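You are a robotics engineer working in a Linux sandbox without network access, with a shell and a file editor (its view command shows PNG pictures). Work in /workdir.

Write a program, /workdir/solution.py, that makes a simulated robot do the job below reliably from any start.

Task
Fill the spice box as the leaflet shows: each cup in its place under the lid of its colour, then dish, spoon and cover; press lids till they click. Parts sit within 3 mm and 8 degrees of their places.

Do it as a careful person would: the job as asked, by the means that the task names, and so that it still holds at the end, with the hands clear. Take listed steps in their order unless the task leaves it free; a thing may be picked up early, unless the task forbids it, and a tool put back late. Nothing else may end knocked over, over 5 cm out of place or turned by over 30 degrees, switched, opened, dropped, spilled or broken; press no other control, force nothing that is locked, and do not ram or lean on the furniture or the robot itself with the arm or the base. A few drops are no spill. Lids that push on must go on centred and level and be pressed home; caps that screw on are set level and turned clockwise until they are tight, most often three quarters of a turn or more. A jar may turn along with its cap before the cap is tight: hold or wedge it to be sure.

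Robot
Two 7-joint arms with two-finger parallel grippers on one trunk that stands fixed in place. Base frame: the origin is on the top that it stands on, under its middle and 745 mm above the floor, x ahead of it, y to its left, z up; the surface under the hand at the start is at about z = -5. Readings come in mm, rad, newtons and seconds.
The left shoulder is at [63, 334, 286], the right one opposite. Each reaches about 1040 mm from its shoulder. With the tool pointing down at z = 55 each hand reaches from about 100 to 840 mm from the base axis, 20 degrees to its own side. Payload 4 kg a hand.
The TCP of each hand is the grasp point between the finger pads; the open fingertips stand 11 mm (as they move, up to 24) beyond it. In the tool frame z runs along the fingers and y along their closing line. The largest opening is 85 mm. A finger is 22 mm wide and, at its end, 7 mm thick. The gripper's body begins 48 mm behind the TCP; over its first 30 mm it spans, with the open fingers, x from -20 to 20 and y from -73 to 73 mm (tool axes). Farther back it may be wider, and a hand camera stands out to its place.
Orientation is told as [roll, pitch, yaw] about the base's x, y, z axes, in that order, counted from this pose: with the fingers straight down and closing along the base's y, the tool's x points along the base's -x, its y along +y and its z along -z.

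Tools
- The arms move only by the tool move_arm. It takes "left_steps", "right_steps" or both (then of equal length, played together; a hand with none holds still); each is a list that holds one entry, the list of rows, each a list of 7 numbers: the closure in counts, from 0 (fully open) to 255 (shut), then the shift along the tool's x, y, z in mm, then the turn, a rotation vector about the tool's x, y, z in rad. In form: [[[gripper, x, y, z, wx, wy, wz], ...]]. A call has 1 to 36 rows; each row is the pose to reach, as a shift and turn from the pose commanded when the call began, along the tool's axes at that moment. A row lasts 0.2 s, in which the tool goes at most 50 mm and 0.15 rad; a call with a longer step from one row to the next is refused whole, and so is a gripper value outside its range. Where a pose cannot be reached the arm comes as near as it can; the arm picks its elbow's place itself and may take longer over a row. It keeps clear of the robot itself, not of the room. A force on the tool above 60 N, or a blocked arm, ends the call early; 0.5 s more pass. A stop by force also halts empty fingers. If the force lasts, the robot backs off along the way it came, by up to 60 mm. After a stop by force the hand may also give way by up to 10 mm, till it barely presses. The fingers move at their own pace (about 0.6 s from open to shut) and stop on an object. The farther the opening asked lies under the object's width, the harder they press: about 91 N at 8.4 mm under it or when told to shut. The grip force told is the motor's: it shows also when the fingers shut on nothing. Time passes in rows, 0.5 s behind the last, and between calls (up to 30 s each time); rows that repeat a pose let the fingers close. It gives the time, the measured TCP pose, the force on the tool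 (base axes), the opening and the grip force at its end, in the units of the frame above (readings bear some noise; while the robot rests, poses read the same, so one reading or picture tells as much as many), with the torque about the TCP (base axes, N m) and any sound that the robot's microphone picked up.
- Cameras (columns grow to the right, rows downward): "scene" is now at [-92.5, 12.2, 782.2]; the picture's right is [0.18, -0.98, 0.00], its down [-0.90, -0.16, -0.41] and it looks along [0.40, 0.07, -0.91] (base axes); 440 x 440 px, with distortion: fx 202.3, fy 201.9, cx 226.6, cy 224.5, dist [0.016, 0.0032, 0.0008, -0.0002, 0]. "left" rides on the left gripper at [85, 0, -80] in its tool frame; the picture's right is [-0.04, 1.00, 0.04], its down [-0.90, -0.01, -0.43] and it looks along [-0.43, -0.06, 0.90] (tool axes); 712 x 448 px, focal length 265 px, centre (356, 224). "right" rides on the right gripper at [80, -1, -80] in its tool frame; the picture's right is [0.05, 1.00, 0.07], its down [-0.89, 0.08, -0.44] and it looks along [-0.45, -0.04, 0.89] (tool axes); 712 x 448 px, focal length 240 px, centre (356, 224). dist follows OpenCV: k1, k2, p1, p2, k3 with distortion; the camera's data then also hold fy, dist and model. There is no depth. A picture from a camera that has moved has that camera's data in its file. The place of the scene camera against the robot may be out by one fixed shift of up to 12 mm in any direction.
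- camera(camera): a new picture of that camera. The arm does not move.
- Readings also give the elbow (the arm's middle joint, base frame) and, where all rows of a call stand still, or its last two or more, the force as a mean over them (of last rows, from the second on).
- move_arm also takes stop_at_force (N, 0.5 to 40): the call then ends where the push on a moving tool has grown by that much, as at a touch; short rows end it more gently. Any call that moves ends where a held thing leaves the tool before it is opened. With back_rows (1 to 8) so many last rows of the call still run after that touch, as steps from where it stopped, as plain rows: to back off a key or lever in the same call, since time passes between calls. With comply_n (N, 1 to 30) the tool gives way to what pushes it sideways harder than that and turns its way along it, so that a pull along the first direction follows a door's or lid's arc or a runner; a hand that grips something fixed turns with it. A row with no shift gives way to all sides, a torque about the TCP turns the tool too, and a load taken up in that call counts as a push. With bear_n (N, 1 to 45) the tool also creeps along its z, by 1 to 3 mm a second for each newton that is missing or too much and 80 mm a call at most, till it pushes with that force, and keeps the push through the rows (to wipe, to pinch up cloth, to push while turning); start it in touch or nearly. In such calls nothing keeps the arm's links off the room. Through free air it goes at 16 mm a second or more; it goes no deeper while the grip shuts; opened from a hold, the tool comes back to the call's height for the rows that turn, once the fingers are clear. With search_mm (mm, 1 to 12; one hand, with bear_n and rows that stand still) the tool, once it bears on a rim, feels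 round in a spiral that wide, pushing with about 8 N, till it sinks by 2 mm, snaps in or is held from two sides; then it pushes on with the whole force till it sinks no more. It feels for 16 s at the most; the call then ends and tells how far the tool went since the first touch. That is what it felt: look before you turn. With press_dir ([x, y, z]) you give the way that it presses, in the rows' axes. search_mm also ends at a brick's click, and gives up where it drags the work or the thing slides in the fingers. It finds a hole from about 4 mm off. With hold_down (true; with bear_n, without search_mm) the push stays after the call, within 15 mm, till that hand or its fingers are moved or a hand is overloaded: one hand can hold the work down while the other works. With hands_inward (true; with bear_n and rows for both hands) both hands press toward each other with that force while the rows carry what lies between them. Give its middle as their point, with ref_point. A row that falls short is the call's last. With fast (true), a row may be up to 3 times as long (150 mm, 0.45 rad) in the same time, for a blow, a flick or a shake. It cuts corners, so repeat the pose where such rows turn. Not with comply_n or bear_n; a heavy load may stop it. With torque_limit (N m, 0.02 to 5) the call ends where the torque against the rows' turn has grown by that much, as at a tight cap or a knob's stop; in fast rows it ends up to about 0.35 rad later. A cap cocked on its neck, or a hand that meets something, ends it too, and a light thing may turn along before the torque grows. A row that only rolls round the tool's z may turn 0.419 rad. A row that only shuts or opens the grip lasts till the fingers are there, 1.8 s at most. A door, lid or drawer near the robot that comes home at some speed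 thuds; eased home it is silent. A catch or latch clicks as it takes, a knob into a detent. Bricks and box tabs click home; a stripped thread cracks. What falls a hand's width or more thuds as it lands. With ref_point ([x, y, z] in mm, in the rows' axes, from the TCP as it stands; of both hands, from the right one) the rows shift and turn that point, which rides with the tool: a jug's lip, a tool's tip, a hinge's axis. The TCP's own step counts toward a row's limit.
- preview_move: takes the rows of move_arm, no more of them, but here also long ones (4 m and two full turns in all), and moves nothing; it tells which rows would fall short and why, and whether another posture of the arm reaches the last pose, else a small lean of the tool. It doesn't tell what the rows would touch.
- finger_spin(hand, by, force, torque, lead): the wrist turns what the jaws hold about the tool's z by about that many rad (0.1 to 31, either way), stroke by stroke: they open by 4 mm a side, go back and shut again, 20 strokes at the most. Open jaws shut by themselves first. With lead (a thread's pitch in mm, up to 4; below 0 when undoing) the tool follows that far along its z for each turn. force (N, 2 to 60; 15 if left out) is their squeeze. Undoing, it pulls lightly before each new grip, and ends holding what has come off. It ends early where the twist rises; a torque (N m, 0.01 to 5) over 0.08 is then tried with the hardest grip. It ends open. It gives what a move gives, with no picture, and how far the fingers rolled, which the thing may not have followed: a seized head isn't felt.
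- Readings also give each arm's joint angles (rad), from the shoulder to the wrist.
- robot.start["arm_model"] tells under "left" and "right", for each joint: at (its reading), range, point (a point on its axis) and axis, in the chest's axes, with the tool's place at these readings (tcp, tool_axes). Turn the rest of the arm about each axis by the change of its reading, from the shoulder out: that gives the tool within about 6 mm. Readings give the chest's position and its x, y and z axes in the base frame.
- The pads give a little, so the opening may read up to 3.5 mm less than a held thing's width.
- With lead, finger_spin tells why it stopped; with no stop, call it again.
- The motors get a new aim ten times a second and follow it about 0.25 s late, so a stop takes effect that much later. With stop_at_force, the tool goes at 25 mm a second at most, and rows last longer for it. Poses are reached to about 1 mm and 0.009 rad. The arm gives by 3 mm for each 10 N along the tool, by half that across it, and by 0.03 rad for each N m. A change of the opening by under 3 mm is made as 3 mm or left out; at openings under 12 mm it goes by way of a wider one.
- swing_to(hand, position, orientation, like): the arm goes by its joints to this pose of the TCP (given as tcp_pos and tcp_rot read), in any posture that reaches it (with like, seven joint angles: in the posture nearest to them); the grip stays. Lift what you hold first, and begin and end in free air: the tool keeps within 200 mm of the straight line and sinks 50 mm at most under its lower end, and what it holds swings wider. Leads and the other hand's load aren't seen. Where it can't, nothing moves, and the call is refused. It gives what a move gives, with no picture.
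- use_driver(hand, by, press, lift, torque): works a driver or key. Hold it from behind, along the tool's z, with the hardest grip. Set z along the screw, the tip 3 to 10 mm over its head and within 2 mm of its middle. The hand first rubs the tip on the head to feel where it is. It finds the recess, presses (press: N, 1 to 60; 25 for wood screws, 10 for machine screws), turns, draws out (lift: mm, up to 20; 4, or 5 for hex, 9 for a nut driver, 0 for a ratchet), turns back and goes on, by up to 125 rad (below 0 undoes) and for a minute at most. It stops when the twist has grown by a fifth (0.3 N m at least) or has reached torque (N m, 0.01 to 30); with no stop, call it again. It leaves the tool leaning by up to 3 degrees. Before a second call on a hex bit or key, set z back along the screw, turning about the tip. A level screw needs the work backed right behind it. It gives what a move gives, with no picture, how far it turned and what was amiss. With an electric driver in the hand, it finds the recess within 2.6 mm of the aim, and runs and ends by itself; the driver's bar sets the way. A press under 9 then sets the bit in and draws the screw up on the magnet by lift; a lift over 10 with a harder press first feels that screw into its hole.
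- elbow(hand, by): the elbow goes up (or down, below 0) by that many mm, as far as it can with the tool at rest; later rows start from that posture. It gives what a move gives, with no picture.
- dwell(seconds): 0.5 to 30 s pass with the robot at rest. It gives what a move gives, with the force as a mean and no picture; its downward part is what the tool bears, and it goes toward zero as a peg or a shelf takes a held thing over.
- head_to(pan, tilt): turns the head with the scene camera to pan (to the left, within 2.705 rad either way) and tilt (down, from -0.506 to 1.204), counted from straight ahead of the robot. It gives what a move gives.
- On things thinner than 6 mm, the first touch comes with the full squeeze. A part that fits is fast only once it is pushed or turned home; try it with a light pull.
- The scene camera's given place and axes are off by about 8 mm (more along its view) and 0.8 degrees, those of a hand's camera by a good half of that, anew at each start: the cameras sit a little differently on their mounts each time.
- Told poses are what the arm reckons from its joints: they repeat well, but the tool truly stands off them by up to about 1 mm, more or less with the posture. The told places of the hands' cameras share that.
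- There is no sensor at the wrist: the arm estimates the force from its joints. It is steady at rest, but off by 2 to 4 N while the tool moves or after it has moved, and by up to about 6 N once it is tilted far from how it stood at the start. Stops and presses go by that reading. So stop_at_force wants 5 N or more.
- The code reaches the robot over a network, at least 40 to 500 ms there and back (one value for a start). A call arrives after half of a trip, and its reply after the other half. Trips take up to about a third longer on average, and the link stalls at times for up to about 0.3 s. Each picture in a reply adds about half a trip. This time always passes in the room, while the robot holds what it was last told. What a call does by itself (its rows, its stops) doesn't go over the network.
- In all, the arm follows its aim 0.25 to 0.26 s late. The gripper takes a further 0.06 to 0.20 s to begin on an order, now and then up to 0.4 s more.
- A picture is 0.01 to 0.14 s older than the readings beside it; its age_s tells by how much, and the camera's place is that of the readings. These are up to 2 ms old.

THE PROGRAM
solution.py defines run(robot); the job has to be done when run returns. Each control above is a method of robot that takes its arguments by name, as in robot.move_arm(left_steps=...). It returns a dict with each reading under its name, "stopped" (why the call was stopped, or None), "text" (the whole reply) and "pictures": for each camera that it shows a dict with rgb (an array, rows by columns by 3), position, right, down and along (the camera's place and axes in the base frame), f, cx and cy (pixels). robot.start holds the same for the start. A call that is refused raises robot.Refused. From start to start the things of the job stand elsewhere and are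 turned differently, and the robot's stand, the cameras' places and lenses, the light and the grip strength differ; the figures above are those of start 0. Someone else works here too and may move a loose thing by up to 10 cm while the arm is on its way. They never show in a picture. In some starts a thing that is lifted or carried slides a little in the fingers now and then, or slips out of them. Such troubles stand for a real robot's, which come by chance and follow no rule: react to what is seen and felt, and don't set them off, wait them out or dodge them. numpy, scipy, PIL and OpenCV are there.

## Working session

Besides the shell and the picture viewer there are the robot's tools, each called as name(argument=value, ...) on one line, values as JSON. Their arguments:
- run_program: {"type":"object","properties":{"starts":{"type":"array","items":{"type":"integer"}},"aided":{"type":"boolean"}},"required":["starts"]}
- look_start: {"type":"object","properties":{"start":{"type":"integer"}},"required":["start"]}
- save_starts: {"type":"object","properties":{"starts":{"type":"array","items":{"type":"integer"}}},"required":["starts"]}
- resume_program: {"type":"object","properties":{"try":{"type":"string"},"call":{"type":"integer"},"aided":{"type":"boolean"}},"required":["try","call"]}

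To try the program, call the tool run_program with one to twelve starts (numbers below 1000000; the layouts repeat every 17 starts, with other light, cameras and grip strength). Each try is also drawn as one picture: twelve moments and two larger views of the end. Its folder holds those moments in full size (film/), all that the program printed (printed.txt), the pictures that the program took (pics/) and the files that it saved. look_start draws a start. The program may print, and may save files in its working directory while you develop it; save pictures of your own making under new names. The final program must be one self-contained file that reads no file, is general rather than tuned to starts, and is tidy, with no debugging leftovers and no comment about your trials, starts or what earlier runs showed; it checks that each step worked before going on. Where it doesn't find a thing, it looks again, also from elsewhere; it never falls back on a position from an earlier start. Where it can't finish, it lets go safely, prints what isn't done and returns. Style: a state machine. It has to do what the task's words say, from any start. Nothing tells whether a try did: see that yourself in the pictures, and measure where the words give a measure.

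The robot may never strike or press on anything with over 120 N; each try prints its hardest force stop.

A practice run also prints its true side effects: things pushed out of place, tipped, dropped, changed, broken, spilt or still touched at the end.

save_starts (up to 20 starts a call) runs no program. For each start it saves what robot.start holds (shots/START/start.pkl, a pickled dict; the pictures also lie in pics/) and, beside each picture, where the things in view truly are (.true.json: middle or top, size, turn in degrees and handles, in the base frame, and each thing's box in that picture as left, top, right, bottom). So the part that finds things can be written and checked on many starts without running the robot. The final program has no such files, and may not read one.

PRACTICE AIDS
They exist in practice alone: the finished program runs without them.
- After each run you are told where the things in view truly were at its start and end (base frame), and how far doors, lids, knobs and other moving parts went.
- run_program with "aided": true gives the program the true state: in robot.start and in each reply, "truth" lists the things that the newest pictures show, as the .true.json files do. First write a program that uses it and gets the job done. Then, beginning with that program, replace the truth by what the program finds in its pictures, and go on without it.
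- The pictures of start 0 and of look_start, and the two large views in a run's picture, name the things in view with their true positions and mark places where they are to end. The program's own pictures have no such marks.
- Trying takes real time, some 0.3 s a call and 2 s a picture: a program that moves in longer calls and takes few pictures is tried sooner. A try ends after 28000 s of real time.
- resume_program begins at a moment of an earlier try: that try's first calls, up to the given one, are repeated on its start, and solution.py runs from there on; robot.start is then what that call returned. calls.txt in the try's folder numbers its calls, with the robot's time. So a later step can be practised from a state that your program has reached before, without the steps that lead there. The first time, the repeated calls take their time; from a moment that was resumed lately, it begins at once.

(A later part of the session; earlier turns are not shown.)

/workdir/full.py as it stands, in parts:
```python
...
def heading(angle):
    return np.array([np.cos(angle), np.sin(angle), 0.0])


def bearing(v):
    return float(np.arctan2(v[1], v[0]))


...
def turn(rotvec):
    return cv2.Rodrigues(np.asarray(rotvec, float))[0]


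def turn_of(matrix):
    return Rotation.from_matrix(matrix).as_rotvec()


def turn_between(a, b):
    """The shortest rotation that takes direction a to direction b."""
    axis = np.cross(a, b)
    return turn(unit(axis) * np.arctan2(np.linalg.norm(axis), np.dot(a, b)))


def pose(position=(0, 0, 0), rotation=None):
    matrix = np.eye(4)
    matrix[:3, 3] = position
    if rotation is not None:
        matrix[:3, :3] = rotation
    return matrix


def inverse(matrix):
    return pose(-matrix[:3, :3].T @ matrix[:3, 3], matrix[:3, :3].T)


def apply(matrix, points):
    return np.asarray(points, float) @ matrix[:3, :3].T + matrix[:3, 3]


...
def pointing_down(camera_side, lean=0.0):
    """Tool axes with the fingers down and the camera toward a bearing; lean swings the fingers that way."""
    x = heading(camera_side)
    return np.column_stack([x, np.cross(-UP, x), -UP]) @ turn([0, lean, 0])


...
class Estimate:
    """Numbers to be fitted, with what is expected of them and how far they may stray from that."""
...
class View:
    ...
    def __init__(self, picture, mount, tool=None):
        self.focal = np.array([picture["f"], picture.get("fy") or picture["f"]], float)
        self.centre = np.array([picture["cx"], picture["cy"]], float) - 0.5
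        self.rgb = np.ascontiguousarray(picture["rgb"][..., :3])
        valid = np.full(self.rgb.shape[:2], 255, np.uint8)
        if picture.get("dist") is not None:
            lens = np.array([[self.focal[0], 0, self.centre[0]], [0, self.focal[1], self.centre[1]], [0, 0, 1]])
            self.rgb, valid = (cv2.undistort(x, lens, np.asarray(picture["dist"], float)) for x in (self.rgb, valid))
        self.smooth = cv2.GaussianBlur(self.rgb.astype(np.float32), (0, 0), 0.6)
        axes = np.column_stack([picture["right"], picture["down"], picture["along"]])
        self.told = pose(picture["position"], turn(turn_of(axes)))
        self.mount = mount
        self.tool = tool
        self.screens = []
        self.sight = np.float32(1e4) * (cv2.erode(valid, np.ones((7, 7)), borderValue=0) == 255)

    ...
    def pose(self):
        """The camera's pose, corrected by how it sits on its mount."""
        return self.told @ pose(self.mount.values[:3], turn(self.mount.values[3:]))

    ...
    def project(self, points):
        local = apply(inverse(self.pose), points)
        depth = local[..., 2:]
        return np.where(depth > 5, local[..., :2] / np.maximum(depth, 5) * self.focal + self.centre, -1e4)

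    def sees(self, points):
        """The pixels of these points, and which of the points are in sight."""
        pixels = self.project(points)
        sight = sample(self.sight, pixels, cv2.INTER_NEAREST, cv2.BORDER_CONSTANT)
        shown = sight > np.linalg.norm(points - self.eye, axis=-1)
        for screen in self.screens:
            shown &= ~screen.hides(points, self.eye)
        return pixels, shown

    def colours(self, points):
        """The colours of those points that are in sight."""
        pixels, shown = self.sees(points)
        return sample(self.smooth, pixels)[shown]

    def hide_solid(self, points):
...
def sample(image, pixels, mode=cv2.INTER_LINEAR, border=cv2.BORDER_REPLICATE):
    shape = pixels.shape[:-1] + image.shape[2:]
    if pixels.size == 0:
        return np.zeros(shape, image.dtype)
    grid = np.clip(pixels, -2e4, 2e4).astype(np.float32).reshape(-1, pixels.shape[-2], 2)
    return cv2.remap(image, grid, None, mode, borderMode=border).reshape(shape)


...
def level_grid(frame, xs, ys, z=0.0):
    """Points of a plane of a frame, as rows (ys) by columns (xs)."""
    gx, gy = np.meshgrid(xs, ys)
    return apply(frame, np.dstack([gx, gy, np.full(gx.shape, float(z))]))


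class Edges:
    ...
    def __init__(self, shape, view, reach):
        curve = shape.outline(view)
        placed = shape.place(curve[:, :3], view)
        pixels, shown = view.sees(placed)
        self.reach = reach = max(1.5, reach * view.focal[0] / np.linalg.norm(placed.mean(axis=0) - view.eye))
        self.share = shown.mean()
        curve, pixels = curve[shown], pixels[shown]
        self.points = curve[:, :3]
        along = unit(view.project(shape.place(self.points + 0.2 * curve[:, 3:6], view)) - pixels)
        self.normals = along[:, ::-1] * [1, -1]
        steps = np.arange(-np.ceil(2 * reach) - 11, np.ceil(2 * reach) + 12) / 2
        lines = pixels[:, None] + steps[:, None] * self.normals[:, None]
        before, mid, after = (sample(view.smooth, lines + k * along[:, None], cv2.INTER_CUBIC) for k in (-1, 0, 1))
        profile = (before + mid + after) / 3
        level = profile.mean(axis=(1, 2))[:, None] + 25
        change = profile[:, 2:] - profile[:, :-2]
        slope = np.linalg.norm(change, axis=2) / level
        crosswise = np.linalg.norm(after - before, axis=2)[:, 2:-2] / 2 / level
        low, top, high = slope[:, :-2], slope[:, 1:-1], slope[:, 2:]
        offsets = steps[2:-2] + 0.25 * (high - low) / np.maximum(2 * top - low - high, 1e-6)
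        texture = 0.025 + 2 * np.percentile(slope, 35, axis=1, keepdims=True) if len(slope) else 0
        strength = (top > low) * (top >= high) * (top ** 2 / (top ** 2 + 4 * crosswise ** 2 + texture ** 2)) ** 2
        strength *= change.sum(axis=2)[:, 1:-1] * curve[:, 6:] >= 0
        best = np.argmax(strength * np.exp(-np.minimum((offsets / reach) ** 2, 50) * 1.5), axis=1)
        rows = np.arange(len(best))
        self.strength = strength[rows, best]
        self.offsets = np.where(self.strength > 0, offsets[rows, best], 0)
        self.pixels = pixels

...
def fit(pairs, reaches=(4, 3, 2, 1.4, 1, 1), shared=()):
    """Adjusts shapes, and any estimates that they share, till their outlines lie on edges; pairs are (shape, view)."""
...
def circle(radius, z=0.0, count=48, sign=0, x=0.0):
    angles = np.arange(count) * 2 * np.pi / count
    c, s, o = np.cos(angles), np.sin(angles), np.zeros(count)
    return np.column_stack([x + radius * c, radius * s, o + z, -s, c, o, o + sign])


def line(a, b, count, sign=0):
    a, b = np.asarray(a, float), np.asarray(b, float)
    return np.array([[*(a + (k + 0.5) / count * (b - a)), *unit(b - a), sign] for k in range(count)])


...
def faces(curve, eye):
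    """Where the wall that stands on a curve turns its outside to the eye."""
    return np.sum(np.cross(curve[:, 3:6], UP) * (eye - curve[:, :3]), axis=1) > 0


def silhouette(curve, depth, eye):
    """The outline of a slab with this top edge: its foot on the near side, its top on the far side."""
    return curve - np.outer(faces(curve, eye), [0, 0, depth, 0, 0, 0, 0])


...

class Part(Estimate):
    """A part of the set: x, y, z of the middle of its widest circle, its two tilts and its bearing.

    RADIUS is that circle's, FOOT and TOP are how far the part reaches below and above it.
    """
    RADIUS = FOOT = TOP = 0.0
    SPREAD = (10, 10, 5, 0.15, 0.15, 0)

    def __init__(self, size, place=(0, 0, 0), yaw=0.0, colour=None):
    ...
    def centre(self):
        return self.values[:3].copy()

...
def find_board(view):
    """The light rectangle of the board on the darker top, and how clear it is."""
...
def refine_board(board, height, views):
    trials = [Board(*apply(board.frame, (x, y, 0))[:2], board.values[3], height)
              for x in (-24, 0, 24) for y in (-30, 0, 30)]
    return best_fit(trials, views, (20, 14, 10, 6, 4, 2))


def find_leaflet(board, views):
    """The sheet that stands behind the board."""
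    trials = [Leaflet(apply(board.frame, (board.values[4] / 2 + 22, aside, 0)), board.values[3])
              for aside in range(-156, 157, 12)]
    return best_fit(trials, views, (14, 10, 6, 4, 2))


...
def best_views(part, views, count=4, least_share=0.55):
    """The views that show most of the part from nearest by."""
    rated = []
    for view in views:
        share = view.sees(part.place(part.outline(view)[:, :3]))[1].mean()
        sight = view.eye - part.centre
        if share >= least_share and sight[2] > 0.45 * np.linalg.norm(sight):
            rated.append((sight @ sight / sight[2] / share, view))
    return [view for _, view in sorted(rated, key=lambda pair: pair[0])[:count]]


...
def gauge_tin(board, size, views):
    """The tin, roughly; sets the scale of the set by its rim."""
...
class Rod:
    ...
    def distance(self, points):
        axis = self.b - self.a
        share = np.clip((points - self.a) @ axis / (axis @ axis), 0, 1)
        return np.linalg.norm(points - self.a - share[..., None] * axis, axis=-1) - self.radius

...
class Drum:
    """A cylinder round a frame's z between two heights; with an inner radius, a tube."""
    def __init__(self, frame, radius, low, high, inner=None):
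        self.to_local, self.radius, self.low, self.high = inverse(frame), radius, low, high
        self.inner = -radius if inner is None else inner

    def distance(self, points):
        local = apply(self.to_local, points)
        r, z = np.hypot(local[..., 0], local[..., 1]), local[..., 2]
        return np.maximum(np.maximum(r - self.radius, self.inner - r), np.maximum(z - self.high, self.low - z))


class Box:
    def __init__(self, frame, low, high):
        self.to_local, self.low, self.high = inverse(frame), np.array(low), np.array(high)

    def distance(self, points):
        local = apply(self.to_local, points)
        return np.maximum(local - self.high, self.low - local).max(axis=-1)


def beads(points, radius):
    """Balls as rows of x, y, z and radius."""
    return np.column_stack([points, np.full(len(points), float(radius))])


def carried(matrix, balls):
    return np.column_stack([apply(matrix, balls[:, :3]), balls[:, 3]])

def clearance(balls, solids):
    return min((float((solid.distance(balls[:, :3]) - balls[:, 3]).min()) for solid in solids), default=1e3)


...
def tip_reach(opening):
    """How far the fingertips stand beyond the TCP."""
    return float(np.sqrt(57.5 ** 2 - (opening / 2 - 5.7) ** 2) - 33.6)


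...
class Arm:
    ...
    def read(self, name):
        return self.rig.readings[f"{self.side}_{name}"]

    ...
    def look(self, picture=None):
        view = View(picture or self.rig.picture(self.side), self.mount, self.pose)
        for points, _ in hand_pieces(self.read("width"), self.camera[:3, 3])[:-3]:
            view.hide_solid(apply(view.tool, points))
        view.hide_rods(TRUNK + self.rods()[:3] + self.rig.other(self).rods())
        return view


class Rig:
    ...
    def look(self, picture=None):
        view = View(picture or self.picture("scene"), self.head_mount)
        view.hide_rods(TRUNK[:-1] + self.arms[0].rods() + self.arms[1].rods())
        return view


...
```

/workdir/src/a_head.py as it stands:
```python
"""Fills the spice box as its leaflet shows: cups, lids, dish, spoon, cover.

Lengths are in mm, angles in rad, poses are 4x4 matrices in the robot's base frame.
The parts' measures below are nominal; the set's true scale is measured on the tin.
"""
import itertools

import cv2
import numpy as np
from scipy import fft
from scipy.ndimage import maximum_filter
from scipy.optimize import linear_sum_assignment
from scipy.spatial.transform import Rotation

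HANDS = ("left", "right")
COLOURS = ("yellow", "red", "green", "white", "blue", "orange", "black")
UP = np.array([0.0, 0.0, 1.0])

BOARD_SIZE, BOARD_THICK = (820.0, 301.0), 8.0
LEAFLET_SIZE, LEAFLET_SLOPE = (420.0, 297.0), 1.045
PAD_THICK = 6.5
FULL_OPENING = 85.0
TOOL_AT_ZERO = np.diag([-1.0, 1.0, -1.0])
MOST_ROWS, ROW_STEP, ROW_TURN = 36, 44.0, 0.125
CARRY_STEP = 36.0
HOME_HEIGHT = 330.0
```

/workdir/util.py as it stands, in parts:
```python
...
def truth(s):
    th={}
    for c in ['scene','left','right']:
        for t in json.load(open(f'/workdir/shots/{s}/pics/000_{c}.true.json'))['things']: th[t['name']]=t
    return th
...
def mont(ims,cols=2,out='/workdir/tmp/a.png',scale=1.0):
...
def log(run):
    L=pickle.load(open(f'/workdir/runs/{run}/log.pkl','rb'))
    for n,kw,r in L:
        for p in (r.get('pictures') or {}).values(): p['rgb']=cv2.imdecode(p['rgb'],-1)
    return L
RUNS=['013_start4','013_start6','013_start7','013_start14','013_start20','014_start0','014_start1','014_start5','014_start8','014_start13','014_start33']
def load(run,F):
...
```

View /workdir/tmp/a.png

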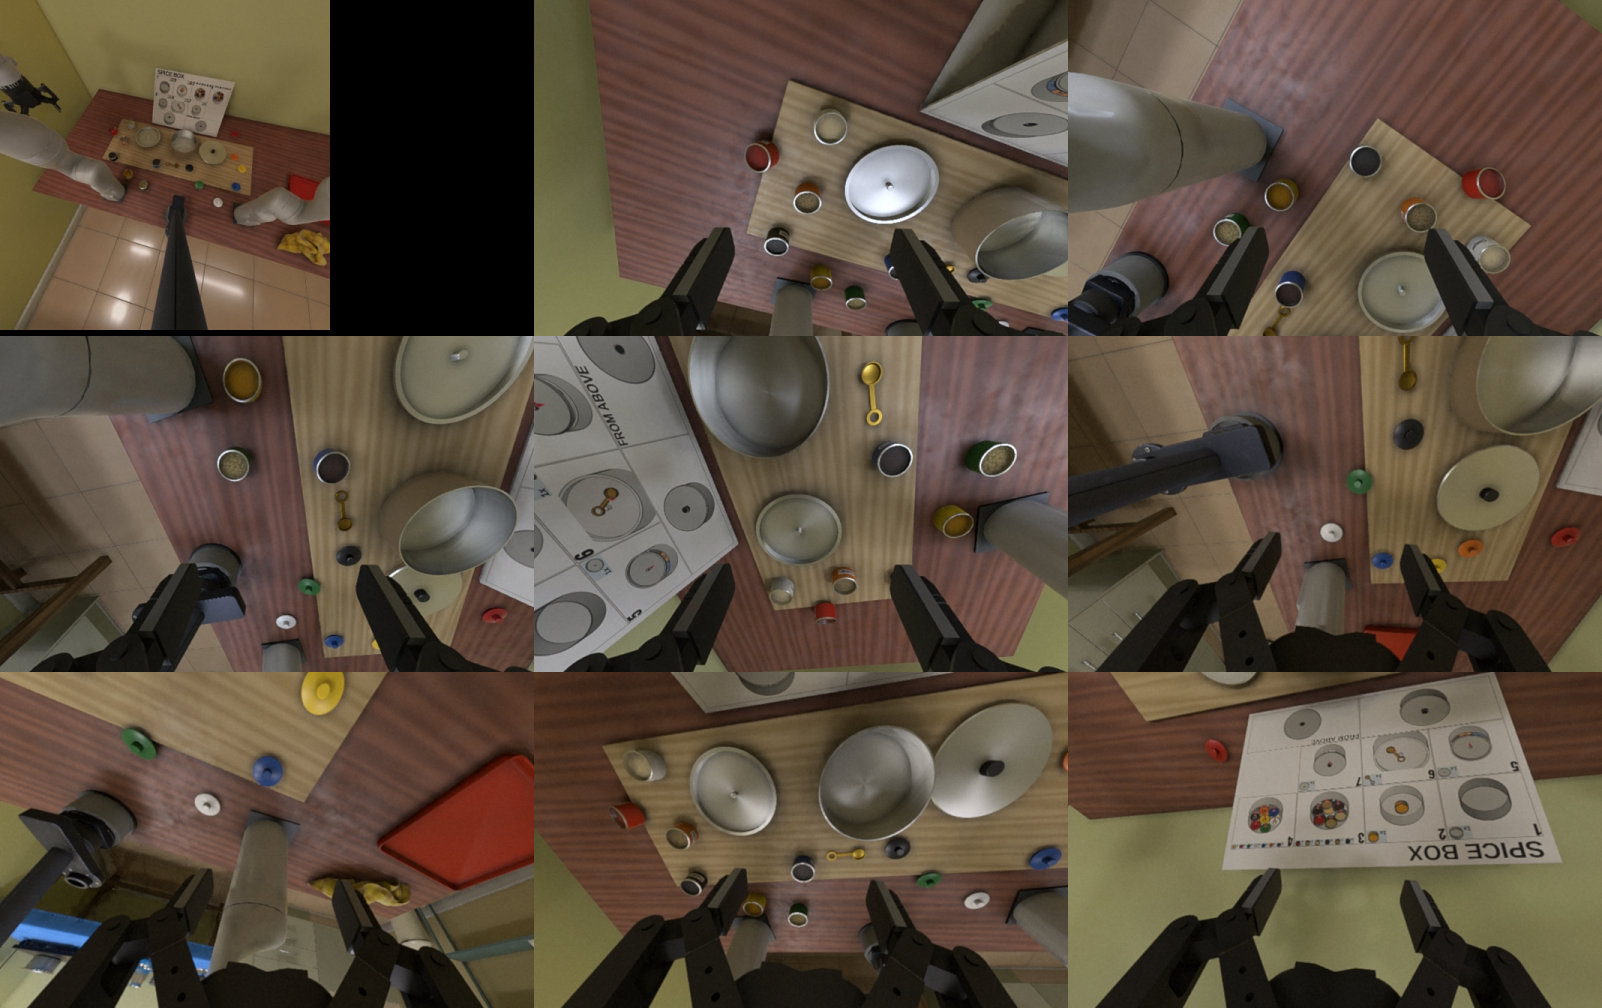

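```bash
cd /workdir && cat > t12.py <<'E'
from util import *
import full as F,time,sys
from full import *
ims=[]
for run in sys.argv[1:]:
    L,rig,views,pads,T=load(run,F); s=T['spice tin']['size'][0]/162
    rig.readings=L[0][2]; board,q=find_board(rig.look(L[0][2]['pictures']['scene'])); size=Estimate([1.],[.05])
    tin=gauge_tin(board,size,views)
    fit([(tin,v) for v in best_views(tin,views,9)]+pads*3,(8,6,5,4,3,3,2,2,1.4,1),[size]+[a.mount for a in rig.arms])
    qb,board=refine_board(board,tin.centre[2]-70*tin.scale,views)
    q,lf=find_leaflet(board,views[:2]+views[-2:])
    g=level_grid(lf.frame,np.arange(-210,210,.4),np.arange(148,-148,-.4)); v=views[-1]
    ims.append(np.clip(sample(v.rgb,v.project(g),cv2.INTER_CUBIC)[...,::-1]*1.5,0,255).astype(np.uint8))
    print(T['spice tin'], np.degrees(lf.values[3]), np.degrees(board.values[3]))
mont(ims,1)
E
python t12.py 014_start0; ls pics; cat runs/014_start0/printed.txt
```

```text
{'name': 'spice tin', 'centre': [398.0, 21.0, 35.0], 'size': [151.0, 151.0, 65.0], 'yaw': -91.0, 'tilt': 0, 'foot_top_z': [3.0, 68.0]} -5.315226540720081 -5.038901133220546
['l', 'l', 'l', 'l', 'l', 'r', 'r', 'r', 'r', 'r', 'r'] 74.8
```

View /workdir/tmp/a.png

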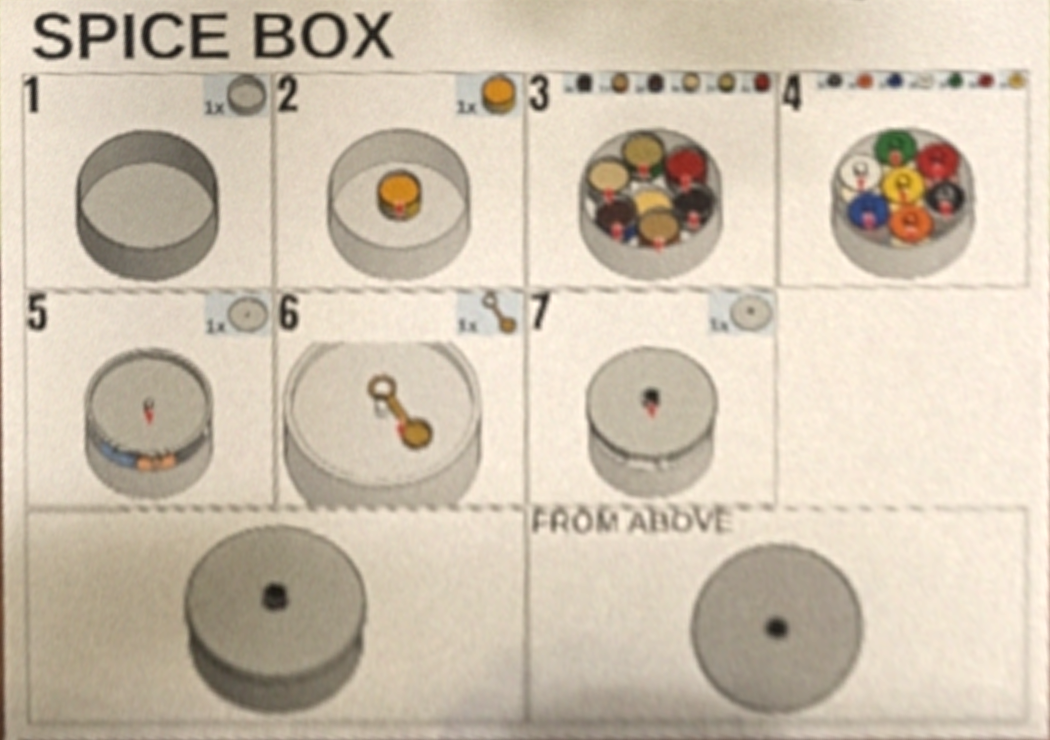

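```bash
cd /workdir && python -c "
from util import *
for s in range(0,37):
    T=truth(s); b=[t for n,t in T.items() if 'board' in n]
    print(s,T['spice tin']['yaw'],[x['yaw'] for x in b],T.get('inner dish',{}).get('yaw'),end=' | ')
print(); print(json.load(open('shots/0/pics/000_scene.true.json')).keys()); print(truth(0).keys())
"
```

```text
0 -91.0 [] -28.0 | 1 98.0 [] 101.0 | 2 -89.0 [] 79.0 | 3 -66.0 [] -48.0 | 4 -86.0 [] 50.0 | 5 -90.0 [] -42.0 | 6 -89.0 [] 152.0 | 7 80.0 [] 50.0 | 8 -96.0 [] -89.0 | 9 -107.0 [] -171.0 | 10 -99.0 [] -2.0 | 11 -74.0 [] -157.0 | 12 -101.0 [] -63.0 | 13 -89.0 [] -145.0 | 14 -91.0 [] 49.0 | 15 -80.0 [] -67.0 | 16 -44.0 [] 85.0 | 17 -91.0 [] -28.0 | 18 98.0 [] 101.0 | 19 -89.0 [] 79.0 | 20 -66.0 [] -48.0 | 21 -86.0 [] 50.0 | 22 -90.0 [] -42.0 | 23 -89.0 [] 152.0 | 24 80.0 [] 50.0 | 25 -96.0 [] -89.0 | 26 -107.0 [] -171.0 | 27 -99.0 [] -2.0 | 28 -74.0 [] -157.0 | 29 -101.0 [] -63.0 | 30 -89.0 [] -145.0 | 31 -91.0 [] 49.0 | 32 -80.0 [] -67.0 | 33 -44.0 [] 85.0 | 34 -91.0 [] -28.0 | 35 98.0 [] 101.0 | 36 -89.0 [] 79.0 | 
dict_keys(['time_s', 'things'])
dict_keys(['spice tin', 'yellow turmeric cup', 'red chilli cup', 'green coriander cup', 'white ginger cup', 'blue mustard cup', 'orange cumin cup', 'black pepper cup', 'inner dish', 'brass spice spoon', 'yellow cup lid', 'red cup lid', 'green cup lid', 'white cup lid', 'blue cup lid', 'orange cup lid'])
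```

View /workdir/start0/pics/000_scene.png

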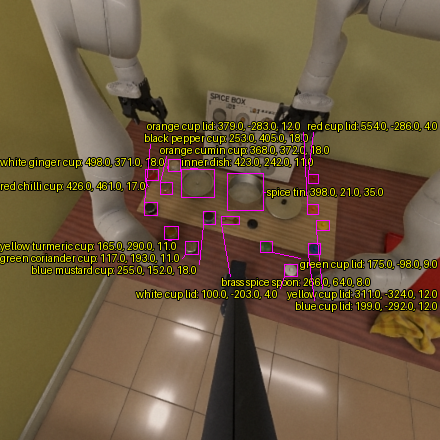

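```bash
cd /workdir && python - <<'E'
import re
def sub(path, old, new):
    s=open(path).read(); assert s.count(old)==1,(path,old,s.count(old)); open(path,'w').write(s.replace(old,new))
sub('src/c_vision.py','''    def sees(self, points):
        """The pixels of these points, and which of the points are in sight."""
        pixels = self.project(points)
        sight = sample(self.sight, pixels, cv2.INTER_NEAREST, cv2.BORDER_CONSTANT)
        shown = sight > np.linalg.norm(points - self.eye, axis=-1)
        for screen in self.screens:
            shown &= ~screen.hides(points, self.eye)
        return pixels, shown

    def colours(self, points):
        """The colours of those points that are in sight."""
        pixels, shown = self.sees(points)
        return sample(self.smooth, pixels)[shown]
''','''    def sees(self, points, owner=None):
        """The pixels of these points, and which of them are in sight. Those of a part may be hidden by other parts."""
        pixels = self.project(points)
        sight = sample(self.sight, pixels, cv2.INTER_NEAREST, cv2.BORDER_CONSTANT)
        shown = sight > np.linalg.norm(points - self.eye, axis=-1)
        if isinstance(owner, Part):
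            shown &= ~hidden(points, self.eye, [drum for name, drum in self.screens.items() if name != owner.name])
        return pixels, shown

    def colours(self, points, owner=None):
        """The colours of those points that are in sight."""
        pixels, shown = self.sees(points, owner)
        return sample(self.smooth, pixels)[shown]
''')
sub('src/c_vision.py','self.screens = []','self.screens = {}')
sub('src/c_vision.py','pixels, shown = view.sees(placed)','pixels, shown = view.sees(placed, shape)')
sub('src/e_find.py','share = view.sees(part.place(part.outline(view)[:, :3]))[1].mean()','share = view.sees(part.place(part.outline(view)[:, :3]), part)[1].mean()')
sub('src/f_body.py','''        self.to_local, self.radius, self.low, self.high = inverse(frame), radius, low, high
        self.inner = -radius if inner is None else inner
''','''        self.frame, self.to_local, self.radius, self.low, self.high = frame, inverse(frame), radius, low, high
        self.inner = -radius if inner is None else inner
''')
sub('src/f_body.py','''np.maximum(z - self.high, self.low - z))

''','''np.maximum(z - self.high, self.low - z))

    def hides(self, points, eye):
        """Which lines of sight pass through it on their way up to the eye."""
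        points, eye = apply(self.to_local, points), apply(self.to_local, eye)
        rise = np.maximum(eye[2] - points[:, 2:], 1)
        first, last = ((points + np.clip((z - points[:, 2:]) / rise, 0, 1) * (eye - points))[:, :2]
                       for z in (self.low, self.high))
        way = last - first
        share = np.clip(-np.sum(first * way, axis=1) / (np.sum(way * way, axis=1) + 1e-9), 0, 1)
        return ((points[:, 2] < self.high - 2) & (np.hypot(*(first + share[:, None] * way).T) < self.radius + 1.5)
                & ((np.hypot(*last.T) > self.inner - 1.5) | (np.hypot(*first.T) > self.radius)))

    def beads(self):
        rims = [circle(self.radius, z, int(self.radius / 2) + 8)[:, :3] for z in (self.low, self.high)]
        return beads(apply(self.frame, np.concatenate(rims)), 1)

''')
sub('src/f_body.py','''def clearance(''','''def hidden(points, eye, drums):
    behind = np.zeros(len(points), bool)
    for drum in drums if len(points) else ():
        if drum.distance(points).min() < 2 * (drum.high - drum.low):
            behind |= drum.hides(points, eye)
    return behind


def clearance(''')
s=open('src/d_shapes.py').read()
s=s[:s.index('class Part(Estimate):')]+'''class Grip:
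    """A way to hold a part: where the fingertips meet in the part's axes, and the tool's axes there."""

    def __init__(self, tips, side, lean, width, room, for_fitting=True):
        axes = pointing_down(side, lean)
        self.tool = pose(tips - axes[:, 2] * tip_reach(width), axes)
        self.lean, self.width, self.for_fitting = lean, width, for_fitting
        self.opening, self.release = width + room, width + room / 2 + 1


def knob_grips(radius, foot):
    """Grips across an upright knob that keep the fingertips just over its foot."""
    return [Grip(UP * (foot + 1.5 + 11 * np.sin(abs(lean))), 0, lean, 2 * radius, 11, abs(lean) < 0.2)
            for lean in (0, 0.17, -0.17, 0.35, -0.35, 0.5, -0.5)]


class Part(Estimate):
    """A part of the set: x, y, z of the middle of its widest circle, its two tilts and its bearing.

    RADIUS is that circle's, FOOT and TOP are how far the part reaches below and above it.
    DRUMS are the cylinders that it is made of: radius, lower end, upper end and, if hollow, inner radius.
    """
    RADIUS = FOOT = TOP = 0.0
    SPREAD = (10, 10, 5, 0.15, 0.15, 0)
    DRUMS = ()
    LEAST_SUPPORT = 0.3
    ROUND, CLICKS = True, False

    def __init__(self, size, place=(0, 0, 0), yaw=0.0, colour=None):
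        super().__init__([*place, 0, 0, yaw], self.SPREAD)
        self.size, self.colour = size, colour
        self.views = []

    @property
    def name(self):
        return " ".join(filter(None, [self.colour, type(self).__name__.lower()]))

    @property
    def scale(self):
        return self.size.values[0]

    @property
    def centre(self):
        return self.values[:3].copy()

    @property
    def frame(self):
        return pose(self.values[:3], turn([*self.values[3:5], 0]) @ turn(UP * self.values[5]))

    @frame.setter
    def frame(self, matrix):
        lean = turn_between(UP, matrix[:3, 2])
        self.values[:] = (*matrix[:3, 3], *turn_of(lean)[:2], bearing(lean.T @ matrix[:3, 0]))
        self.expected = self.values.copy()

    def at(self, frame):
        """A like part at another pose."""
        twin = type(self)(self.size, colour=self.colour)
        twin.frame = frame
        return twin

    def place(self, points, view=None):
        return apply(self.frame, np.asarray(points) * self.scale)

    def local(self, points):
        return apply(inverse(self.frame), points) / self.scale

    def outline(self, view):
        return np.concatenate(self.curves(self.local(view.eye)))

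    def curves(self, eye):
        raise NotImplementedError

    def patches(self, eye):
        """The surfaces that tell its colour, by their names in TONES."""
        return {}

    def solids(self):
        return [Drum(self.frame, *np.multiply(drum, self.scale)) for drum in self.DRUMS]

    def beads(self):
        return np.concatenate([solid.beads() for solid in self.solids()])


class Tin(Part):
    RADIUS, FOOT, INNER, FLOOR, RING = 81.0, 70.0, 78.7, 66.7, 52.0
    SPREAD = (10, 10, 5, 0, 0, 0)
    DRUMS = ((RADIUS, -FOOT, 0, INNER), (RADIUS, -FOOT, -FLOOR))

    def curves(self, eye):
        floor = circle(self.INNER + 0.4, -self.FLOOR, 40)
        at_rim = floor[:, :2] + (eye[:2] - floor[:, :2]) * self.FLOOR / (eye[2] + self.FLOOR)
        return [circle(self.RADIUS, 0, 90), circle(self.INNER, 0, 90), floor[np.hypot(*at_rim.T) < self.INNER - 4]]


class Dish(Part):
    RADIUS, FOOT, INNER, FLOOR, POST, FLANGE = 81.0, 17.0, 74.8, 13.0, 6.0, 2.0
    DRUMS = ((RADIUS, -FOOT, 0, INNER), (INNER, -FOOT, -FLOOR), (POST, -FLOOR, 0))
    LEAST_SUPPORT = 0.36

    def curves(self, eye):
        return [silhouette(circle(self.RADIUS, 0, 90), self.FLANGE, eye), circle(self.INNER, 0, 90),
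                circle(self.POST - 0.5, 0, 12)]

    def grips(self):
        return knob_grips(self.POST * self.scale, -self.FLOOR * self.scale)


class Cover(Part):
    RADIUS, FOOT, TOP, KNOB, DISC = 85.0, 13.0, 16.0, 12.0, 3.0
    DRUMS = ((RADIUS, -FOOT, 0), (KNOB, 0, TOP))
    LEAST_SUPPORT = 0.4
    CLICKS = True

    def curves(self, eye):
        return [circle(self.RADIUS - 0.4, -2, 120), silhouette(circle(self.KNOB - 0.5, self.TOP, 30, -1), self.TOP, eye)]

    def grips(self):
        return knob_grips(self.KNOB * self.scale, 0)


class Cup(Part):
    RADIUS, FOOT, INNER, SPICE = 25.0, 34.0, 22.5, 8.0
    DRUMS = ((RADIUS, -FOOT, 0),)
    LEAST_SUPPORT = 0.35

    def curves(self, eye):
        foot = circle(self.RADIUS - 1.3, -self.FOOT, 40)
        return [circle(self.RADIUS, 0, 40, 1), circle(self.INNER, 0, 40, -1), foot[faces(foot, eye * [0.4, 0.4, 1])]]

    def patches(self, eye):
        wall = np.concatenate([circle(self.RADIUS - 0.5, z, 36) for z in (-10, -16, -22, -28)])
        return {"wall": wall[faces(wall, eye * [0.3, 0.3, 1])],
                "spice": np.concatenate([circle(radius, -4, 24) for radius in (4, 8, 12)])}

    def grips(self):
        """Pinches of the wall, which leave room in the tin, and grips across the cup for awkward places."""
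        inside, outside = np.sqrt((self.INNER * self.scale) ** 2 - 11 ** 2), self.RADIUS * self.scale
        tips = np.array([0, (inside + outside) / 2, 1.3 - self.SPICE * self.scale])
        return ([Grip(tips, side, 0, outside - inside, 9) for side in (0, np.pi)]
                + [Grip(-UP * 18 + heading(0) * 8 * np.tan(lean), 0, lean, 2 * outside, 12, False)
                   for lean in (0, 0.2, -0.2, 0.4, -0.4, 0.55, -0.55)])


class Lid(Part):
    RADIUS, FOOT, TOP, KNOB, DISC = 25.0, 8.0, 12.0, 7.5, 3.0
    DRUMS = ((RADIUS, -FOOT, 0), (KNOB, 0, TOP))
    CLICKS = True

    def curves(self, eye):
        return [silhouette(circle(self.RADIUS, -1.3, 56), 1.2, eye), circle(self.KNOB - 0.7, self.TOP, 20)]

    def patches(self, eye):
        return {"lid": np.concatenate([circle(radius, 0, 24) for radius in (13, 17, 21)])}

    def grips(self):
        return knob_grips(self.KNOB * self.scale, 0)


class Spoon(Part):
    """Its frame lies in the middle of the ring's top, with x toward the bowl."""
    RADIUS, FOOT, TOP, HOLE, BOWL, LENGTH, HANDLE = 11.0, 4.0, 6.4, 7.0, 13.5, 56.5, 4.0
    SPREAD = (10, 10, 5, 0.15, 0.15, 0.3)
    ROUND = False

    def curves(self, eye):
        ring, bowl = circle(self.RADIUS, 0, 28), circle(self.BOWL, self.TOP, 32, x=self.LENGTH)
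        start, end = self.RADIUS + 1, self.LENGTH - self.BOWL - 1
        return [ring[ring[:, 0] < 9], circle(self.HOLE, 0, 20), bowl[bowl[:, 0] > end + 3],
                line((start, -self.HANDLE, 0), (end, -self.HANDLE, 0), 12),
                line((end, self.HANDLE, 0), (start, self.HANDLE, 0), 12)]

    def solids(self):
        pieces = np.array([(self.LENGTH, self.BOWL, -self.FOOT, self.TOP), (0, self.RADIUS, -self.FOOT, 0)]
                          + [(x, self.HANDLE + 1, -self.FOOT, 0) for x in (15, 23, 31, 39)]) * self.scale
        return [Drum(self.frame @ pose((x, 0, 0)), *drum) for x, *drum in pieces]

    def grips(self):
        tips = np.array([27 * self.scale, 0, 0.8 - self.FOOT * self.scale])
        return [Grip(tips, side, 0, 2 * self.HANDLE * self.scale, 11) for side in (np.pi, 0)]


class Hold(Estimate):
    """How a held part has slid between the pads: along the tool's x and z, and round its y."""

    def __init__(self, part, grip):
        super().__init__([0, 0, 0], [2, 2, 0.1])
        self.part, self.grip = part, grip

    @property
    def frame(self):
        """The part's pose in the tool's frame."""
        x, z, pitch = self.values
        pivot = UP * (tip_reach(self.grip.width) - 3)
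        return pose(pivot + (x, 0, z), turn([0, pitch, 0])) @ pose(-pivot) @ inverse(self.grip.tool)

    def outline(self, view):
        return self.part.at(view.tool @ self.frame).outline(view)

    def place(self, points, view):
        return apply(view.tool @ self.frame, points * self.part.scale)
'''
open('src/d_shapes.py','w').write(s)
sub('src/a_head.py','''UP = np''','''# Red, green and blue of each of these colours on each kind of surface, in percent of the leaflet's paper.
TONES = {
    "wall": ((47, 39, 13), (42, 17, 10), (19, 28, 13), (52, 51, 44), (21, 24, 31), (49, 27, 9), (20, 17, 12)),
    "spice": ((81, 58, 18), (55, 22, 17), (69, 63, 43), (70, 64, 50), (28, 24, 23), (62, 54, 41), (18, 17, 15)),
    "lid": ((97, 84, 27), (69, 21, 18), (28, 53, 31), (102, 104, 106), (25, 39, 70), (96, 52, 22), (25, 25, 25)),
    "print": ((86, 72, 28), (63, 25, 24), (30, 43, 28), (89, 87, 84), (26, 32, 51), (80, 44, 25), (32, 27, 26)),
}
UP = np''')
open('src/e_find.py','a').write('''

def tone_gaps(colours, surface):
    """How far colours, as shares of the paper's white, lie from each of COLOURS on a kind of surface."""
    gaps = np.log(colours[..., None, :] + 0.04) - np.log(np.array(TONES[surface]) / 100 + 0.04)
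    return np.linalg.norm(gaps - 0.72 * gaps.mean(axis=-1, keepdims=True), axis=-1)


def paper_white(leaflet, views):
    """The colour of the leaflet's paper in these views, or None if they don't show it."""
    grid = level_grid(leaflet.frame, np.arange(-200, 200, 10), np.arange(-140, 140, 10))
    whites = [np.percentile(seen, 75, axis=0) for seen in (view.colours(grid) for view in views) if len(seen) > 150]
    return np.median(whites, axis=0) if whites else None


def read_ring(leaflet, view, white):
    """From the drawing of the lids: its misfit, and each colour's bearing from the reader's right (None: middle)."""
    patch = np.concatenate([circle(radius, 0, 16)[:, :3] for radius in (5, 7)])
    best = (np.inf, None)
    for dx, dy, phase in itertools.product(np.arange(-8, 9), np.arange(-8, 9), np.radians(np.arange(0, 60, 1.5))):
        bearings = [None, *(phase + np.arange(6) * np.pi / 3)]
        places = np.array([UP * 0, *map(heading, bearings[1:])]) * DRAWN_RING
        points = (places[:, None] + patch) * [1, DRAWN_SQUASH, 0] + [DRAWN_LIDS[0] + dx, DRAWN_LIDS[1] + dy, 0]
        gaps = tone_gaps(sample(view.smooth, view.project(leaflet.place(points))) / white, "print").mean(axis=1)
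        slots, colours = linear_sum_assignment(gaps)
        if gaps[slots, colours].mean() < best[0]:
            best = (gaps[slots, colours].mean(), {COLOURS[c]: bearings[slot] for slot, c in zip(slots, colours)})
    return best


def read_spoon(leaflet, view, white):
    """From the drawing of the spoon: its bearing from the reader's right, or None."""
    sheet = level_grid(pose((*DRAWN_SPOON, 0)), np.arange(-42, 42, 0.5), np.arange(-32, 30, 0.5))
    pixels, shown = view.sees(leaflet.place(sheet))
    red, green, blue = np.log(sample(view.smooth, pixels) / white + 0.04).transpose(2, 0, 1)
    brass = sheet[shown & (green - blue > 0.2) & (red - green < 1.2 * (green - blue))][:, :2] / [1, DRAWN_SQUASH]
    if len(brass) < 200:
        return None
    axis = np.linalg.eigh(np.cov(brass.T))[1][:, 1]
    along = brass @ axis
    return bearing(axis * np.sign(np.median(along) - np.percentile(along, [2, 98]).mean()))
''')
sub('src/a_head.py','''PAD_THICK = 6.5''','''# Where the leaflet draws the lids and the spoon, the ring's radius there, and how the drawings foreshorten depth.
DRAWN_LIDS, DRAWN_SPOON, DRAWN_RING, DRAWN_SQUASH = (151.0, 73.0), (-57.0, -19.0), 18.3, 0.83
PAD_THICK = 6.5''')
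E
sh build.sh; cat > t13.py <<'E'
from util import *
import full as F,time
from full import *
for run in RUNS:
    L,rig,views,pads,T=load(run,F); s=T['spice tin']['size'][0]/162
    rig.readings=L[0][2]; board,q=find_board(rig.look(L[0][2]['pictures']['scene'])); size=Estimate([1.],[.05])
    tin=gauge_tin(board,size,views)
    fit([(tin,v) for v in best_views(tin,views,9)]+pads*3,(8,6,5,4,3,3,2,2,1.4,1),[size]+[a.mount for a in rig.arms])
    qb,board=refine_board(board,tin.centre[2]-70*tin.scale,views)
    ql,lf=find_leaflet(board,views[:2]+views[-2:]); v=views[-1]; w=paper_white(lf,[v]); t0=time.time()
    m,r=read_ring(lf,v,w); sp=read_spoon(lf,v,w)
    print(run,round(q,2),round(m,2),{k[:3]:a and round(np.degrees(a)) for k,a in r.items()},sp and round(np.degrees(sp),1),round(time.time()-t0,1))
FE=pickle.load(open('tmp/fe.pkl','rb'))
for key,surf in (('cup wall','wall'),('cup','spice'),('lid','lid')):
    own=[];marg=[]
    for i,c in enumerate(COLOURS):
        g=tone_gaps(np.array(FE[f'{c} {key}']),surf); g=g[~np.isnan(g[:,0])]; own.append(g[:,i].max()); marg.append((np.delete(g,i,1).min(1)-g[:,i]).min())
    print(key,np.round(own,2),np.round(marg,2))
E
python t13.py
```

```text
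013_start4 0.69 0.14 {'yel': None, 'red': 39, 'gre': 99, 'whi': 159, 'blu': 219, 'ora': 279, 'bla': 339} -57.7 2.3
013_start6 0.6 0.14 {'yel': None, 'red': 39, 'gre': 99, 'whi': 159, 'blu': 219, 'ora': 279, 'bla': 339} -58.8 2.2
013_start7 0.68 0.13 {'yel': None, 'red': 39, 'gre': 99, 'whi': 159, 'blu': 219, 'ora': 279, 'bla': 339} -58.8 2.5
013_start14 0.48 0.14 {'yel': None, 'red': 40, 'gre': 100, 'whi': 160, 'blu': 220, 'ora': 280, 'bla': 340} -56.4 2.4
013_start20 0.51 0.15 {'yel': None, 'red': 39, 'gre': 99, 'whi': 159, 'blu': 219, 'ora': 279, 'bla': 339} -58.4 2.3
014_start0 0.83 0.12 {'yel': None, 'red': 39, 'gre': 99, 'whi': 159, 'blu': 219, 'ora': 279, 'bla': 339} -58.6 2.6
014_start1 0.76 0.2 {'yel': None, 'red': 40, 'gre': 100, 'whi': 160, 'blu': 220, 'ora': 280, 'bla': 340} -59.2 2.3
014_start5 0.77 0.13 {'yel': None, 'red': 39, 'gre': 99, 'whi': 159, 'blu': 219, 'ora': 279, 'bla': 339} -59.1 2.3
014_start8 0.75 0.14 {'yel': None, 'red': 40, 'gre': 100, 'whi': 160, 'blu': 220, 'ora': 280, 'bla': 340} -58.4 2.3
014_start13 0.84 0.14 {'yel': None, 'red': 39, 'gre': 99, 'whi': 159, 'blu': 219, 'ora': 279, 'bla': 339} -58.4 2.3
014_start33 0.81 0.16 {'yel': None, 'red': 39, 'gre': 99, 'whi': 159, 'blu': 219, 'ora': 279, 'bla': 339} -60.6 2.5
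cup wall [0.66 0.37 0.2  0.24 0.23 0.4  0.3 ] [-0.08 -0.06  0.13  0.27  0.04 -0.07  0.07]
cup [0.27 0.25 0.14 0.15 0.28 0.1  0.27] [ 0.25  0.25 -0.06 -0.07 -0.01 -0.05 -0.12]
lid [0.32 0.41 0.1  0.18 0.14 0.36 0.09] [0.13 0.11 0.33 0.28 0.49 0.13 0.35]
```

```bash
cd /workdir && cat > t14.py <<'E'
from util import *
from full import *
FE=pickle.load(open('tmp/fe.pkl','rb'))
def tg(colours,surface,off,k):
    gaps = np.log(colours[..., None, :] + off) - np.log(np.array(TONES[surface]) / 100 + off)
    return np.linalg.norm(gaps - k * gaps.mean(axis=-1, keepdims=True), axis=-1)
for off in (.04,.15,.3):
  for k in (.6,.72,.85):
    out=''
    for keys in ((('cup wall','wall'),('cup','spice')),(('lid','lid'),)):
        own=[];marg=[]
        for i,c in enumerate(COLOURS):
            g=np.nanmean([tg(np.array(FE[f'{c} {key}']),surf,off,k) for key,surf in keys],0); g=g[~np.isnan(g[:,0])]; own.append(g[:,i].max()); marg.append((np.delete(g,i,1).min(1)/g[:,i]).min())
        out+=f' {np.round(own,2)} {np.round(marg,1)}'
    print(off,k,out)
E
python t14.py 2>/dev/null
```

```text
0.04 0.6  [0.41 0.3  0.22 0.27 0.28 0.23 0.35] [1.8 1.9 1.5 2.3 1.4 2.2 1. ] [0.35 0.42 0.14 0.26 0.16 0.37 0.13] [1.3 1.4 3.  2.4 4.4 1.3 3.6]
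0.04 0.72  [0.39 0.28 0.16 0.2  0.23 0.22 0.25] [1.8 2.  1.5 2.5 1.3 2.1 1.3] [0.32 0.41 0.1  0.18 0.14 0.36 0.09] [1.4 1.3 4.3 2.5 4.5 1.4 5.1]
0.04 0.85  [0.39 0.26 0.1  0.12 0.18 0.21 0.15] [1.9 2.  1.7 2.8 1.4 2.1 1.7] [0.3  0.4  0.08 0.1  0.13 0.34 0.05] [1.5 1.1 5.1 2.5 4.5 1.2 6.1]
0.15 0.6  [0.22 0.19 0.15 0.24 0.21 0.12 0.24] [2.1 1.9 1.6 2.1 1.4 2.7 1. ] [0.23 0.25 0.11 0.23 0.11 0.28 0.09] [1.6 1.7 2.9 2.1 4.9 1.5 3.9]
0.15 0.72  [0.2  0.18 0.11 0.17 0.17 0.11 0.17] [2.3 2.2 1.7 2.2 1.5 2.8 1.4] [0.2  0.24 0.08 0.16 0.1  0.26 0.06] [1.8 1.5 4.1 2.3 5.2 1.4 5.5]
0.15 0.85  [0.2  0.16 0.07 0.1  0.13 0.1  0.1 ] [2.4 2.2 2.  2.5 1.5 2.7 1.9] [0.18 0.24 0.06 0.09 0.09 0.25 0.04] [2.  1.3 5.2 2.2 5.4 1.1 6.8]
0.3 0.6  [0.14 0.15 0.11 0.2  0.16 0.08 0.17] [2.3 1.9 1.7 2.  1.5 2.9 1.1] [0.15 0.16 0.09 0.2  0.08 0.2  0.07] [1.8 2.  2.8 2.  5.4 1.6 4.1]
0.3 0.72  [0.13 0.13 0.08 0.14 0.13 0.07 0.12] [2.4 2.1 1.8 2.1 1.6 3.  1.4] [0.13 0.16 0.07 0.14 0.07 0.19 0.05] [2.2 1.7 3.8 2.1 5.9 1.4 5.8]
0.3 0.85  [0.12 0.11 0.05 0.08 0.1  0.06 0.07] [2.4 2.4 2.2 2.3 1.4 3.2 2.1] [0.11 0.15 0.05 0.08 0.06 0.18 0.03] [2.6 1.5 5.3 2.  6.3 1.1 7.6]
```

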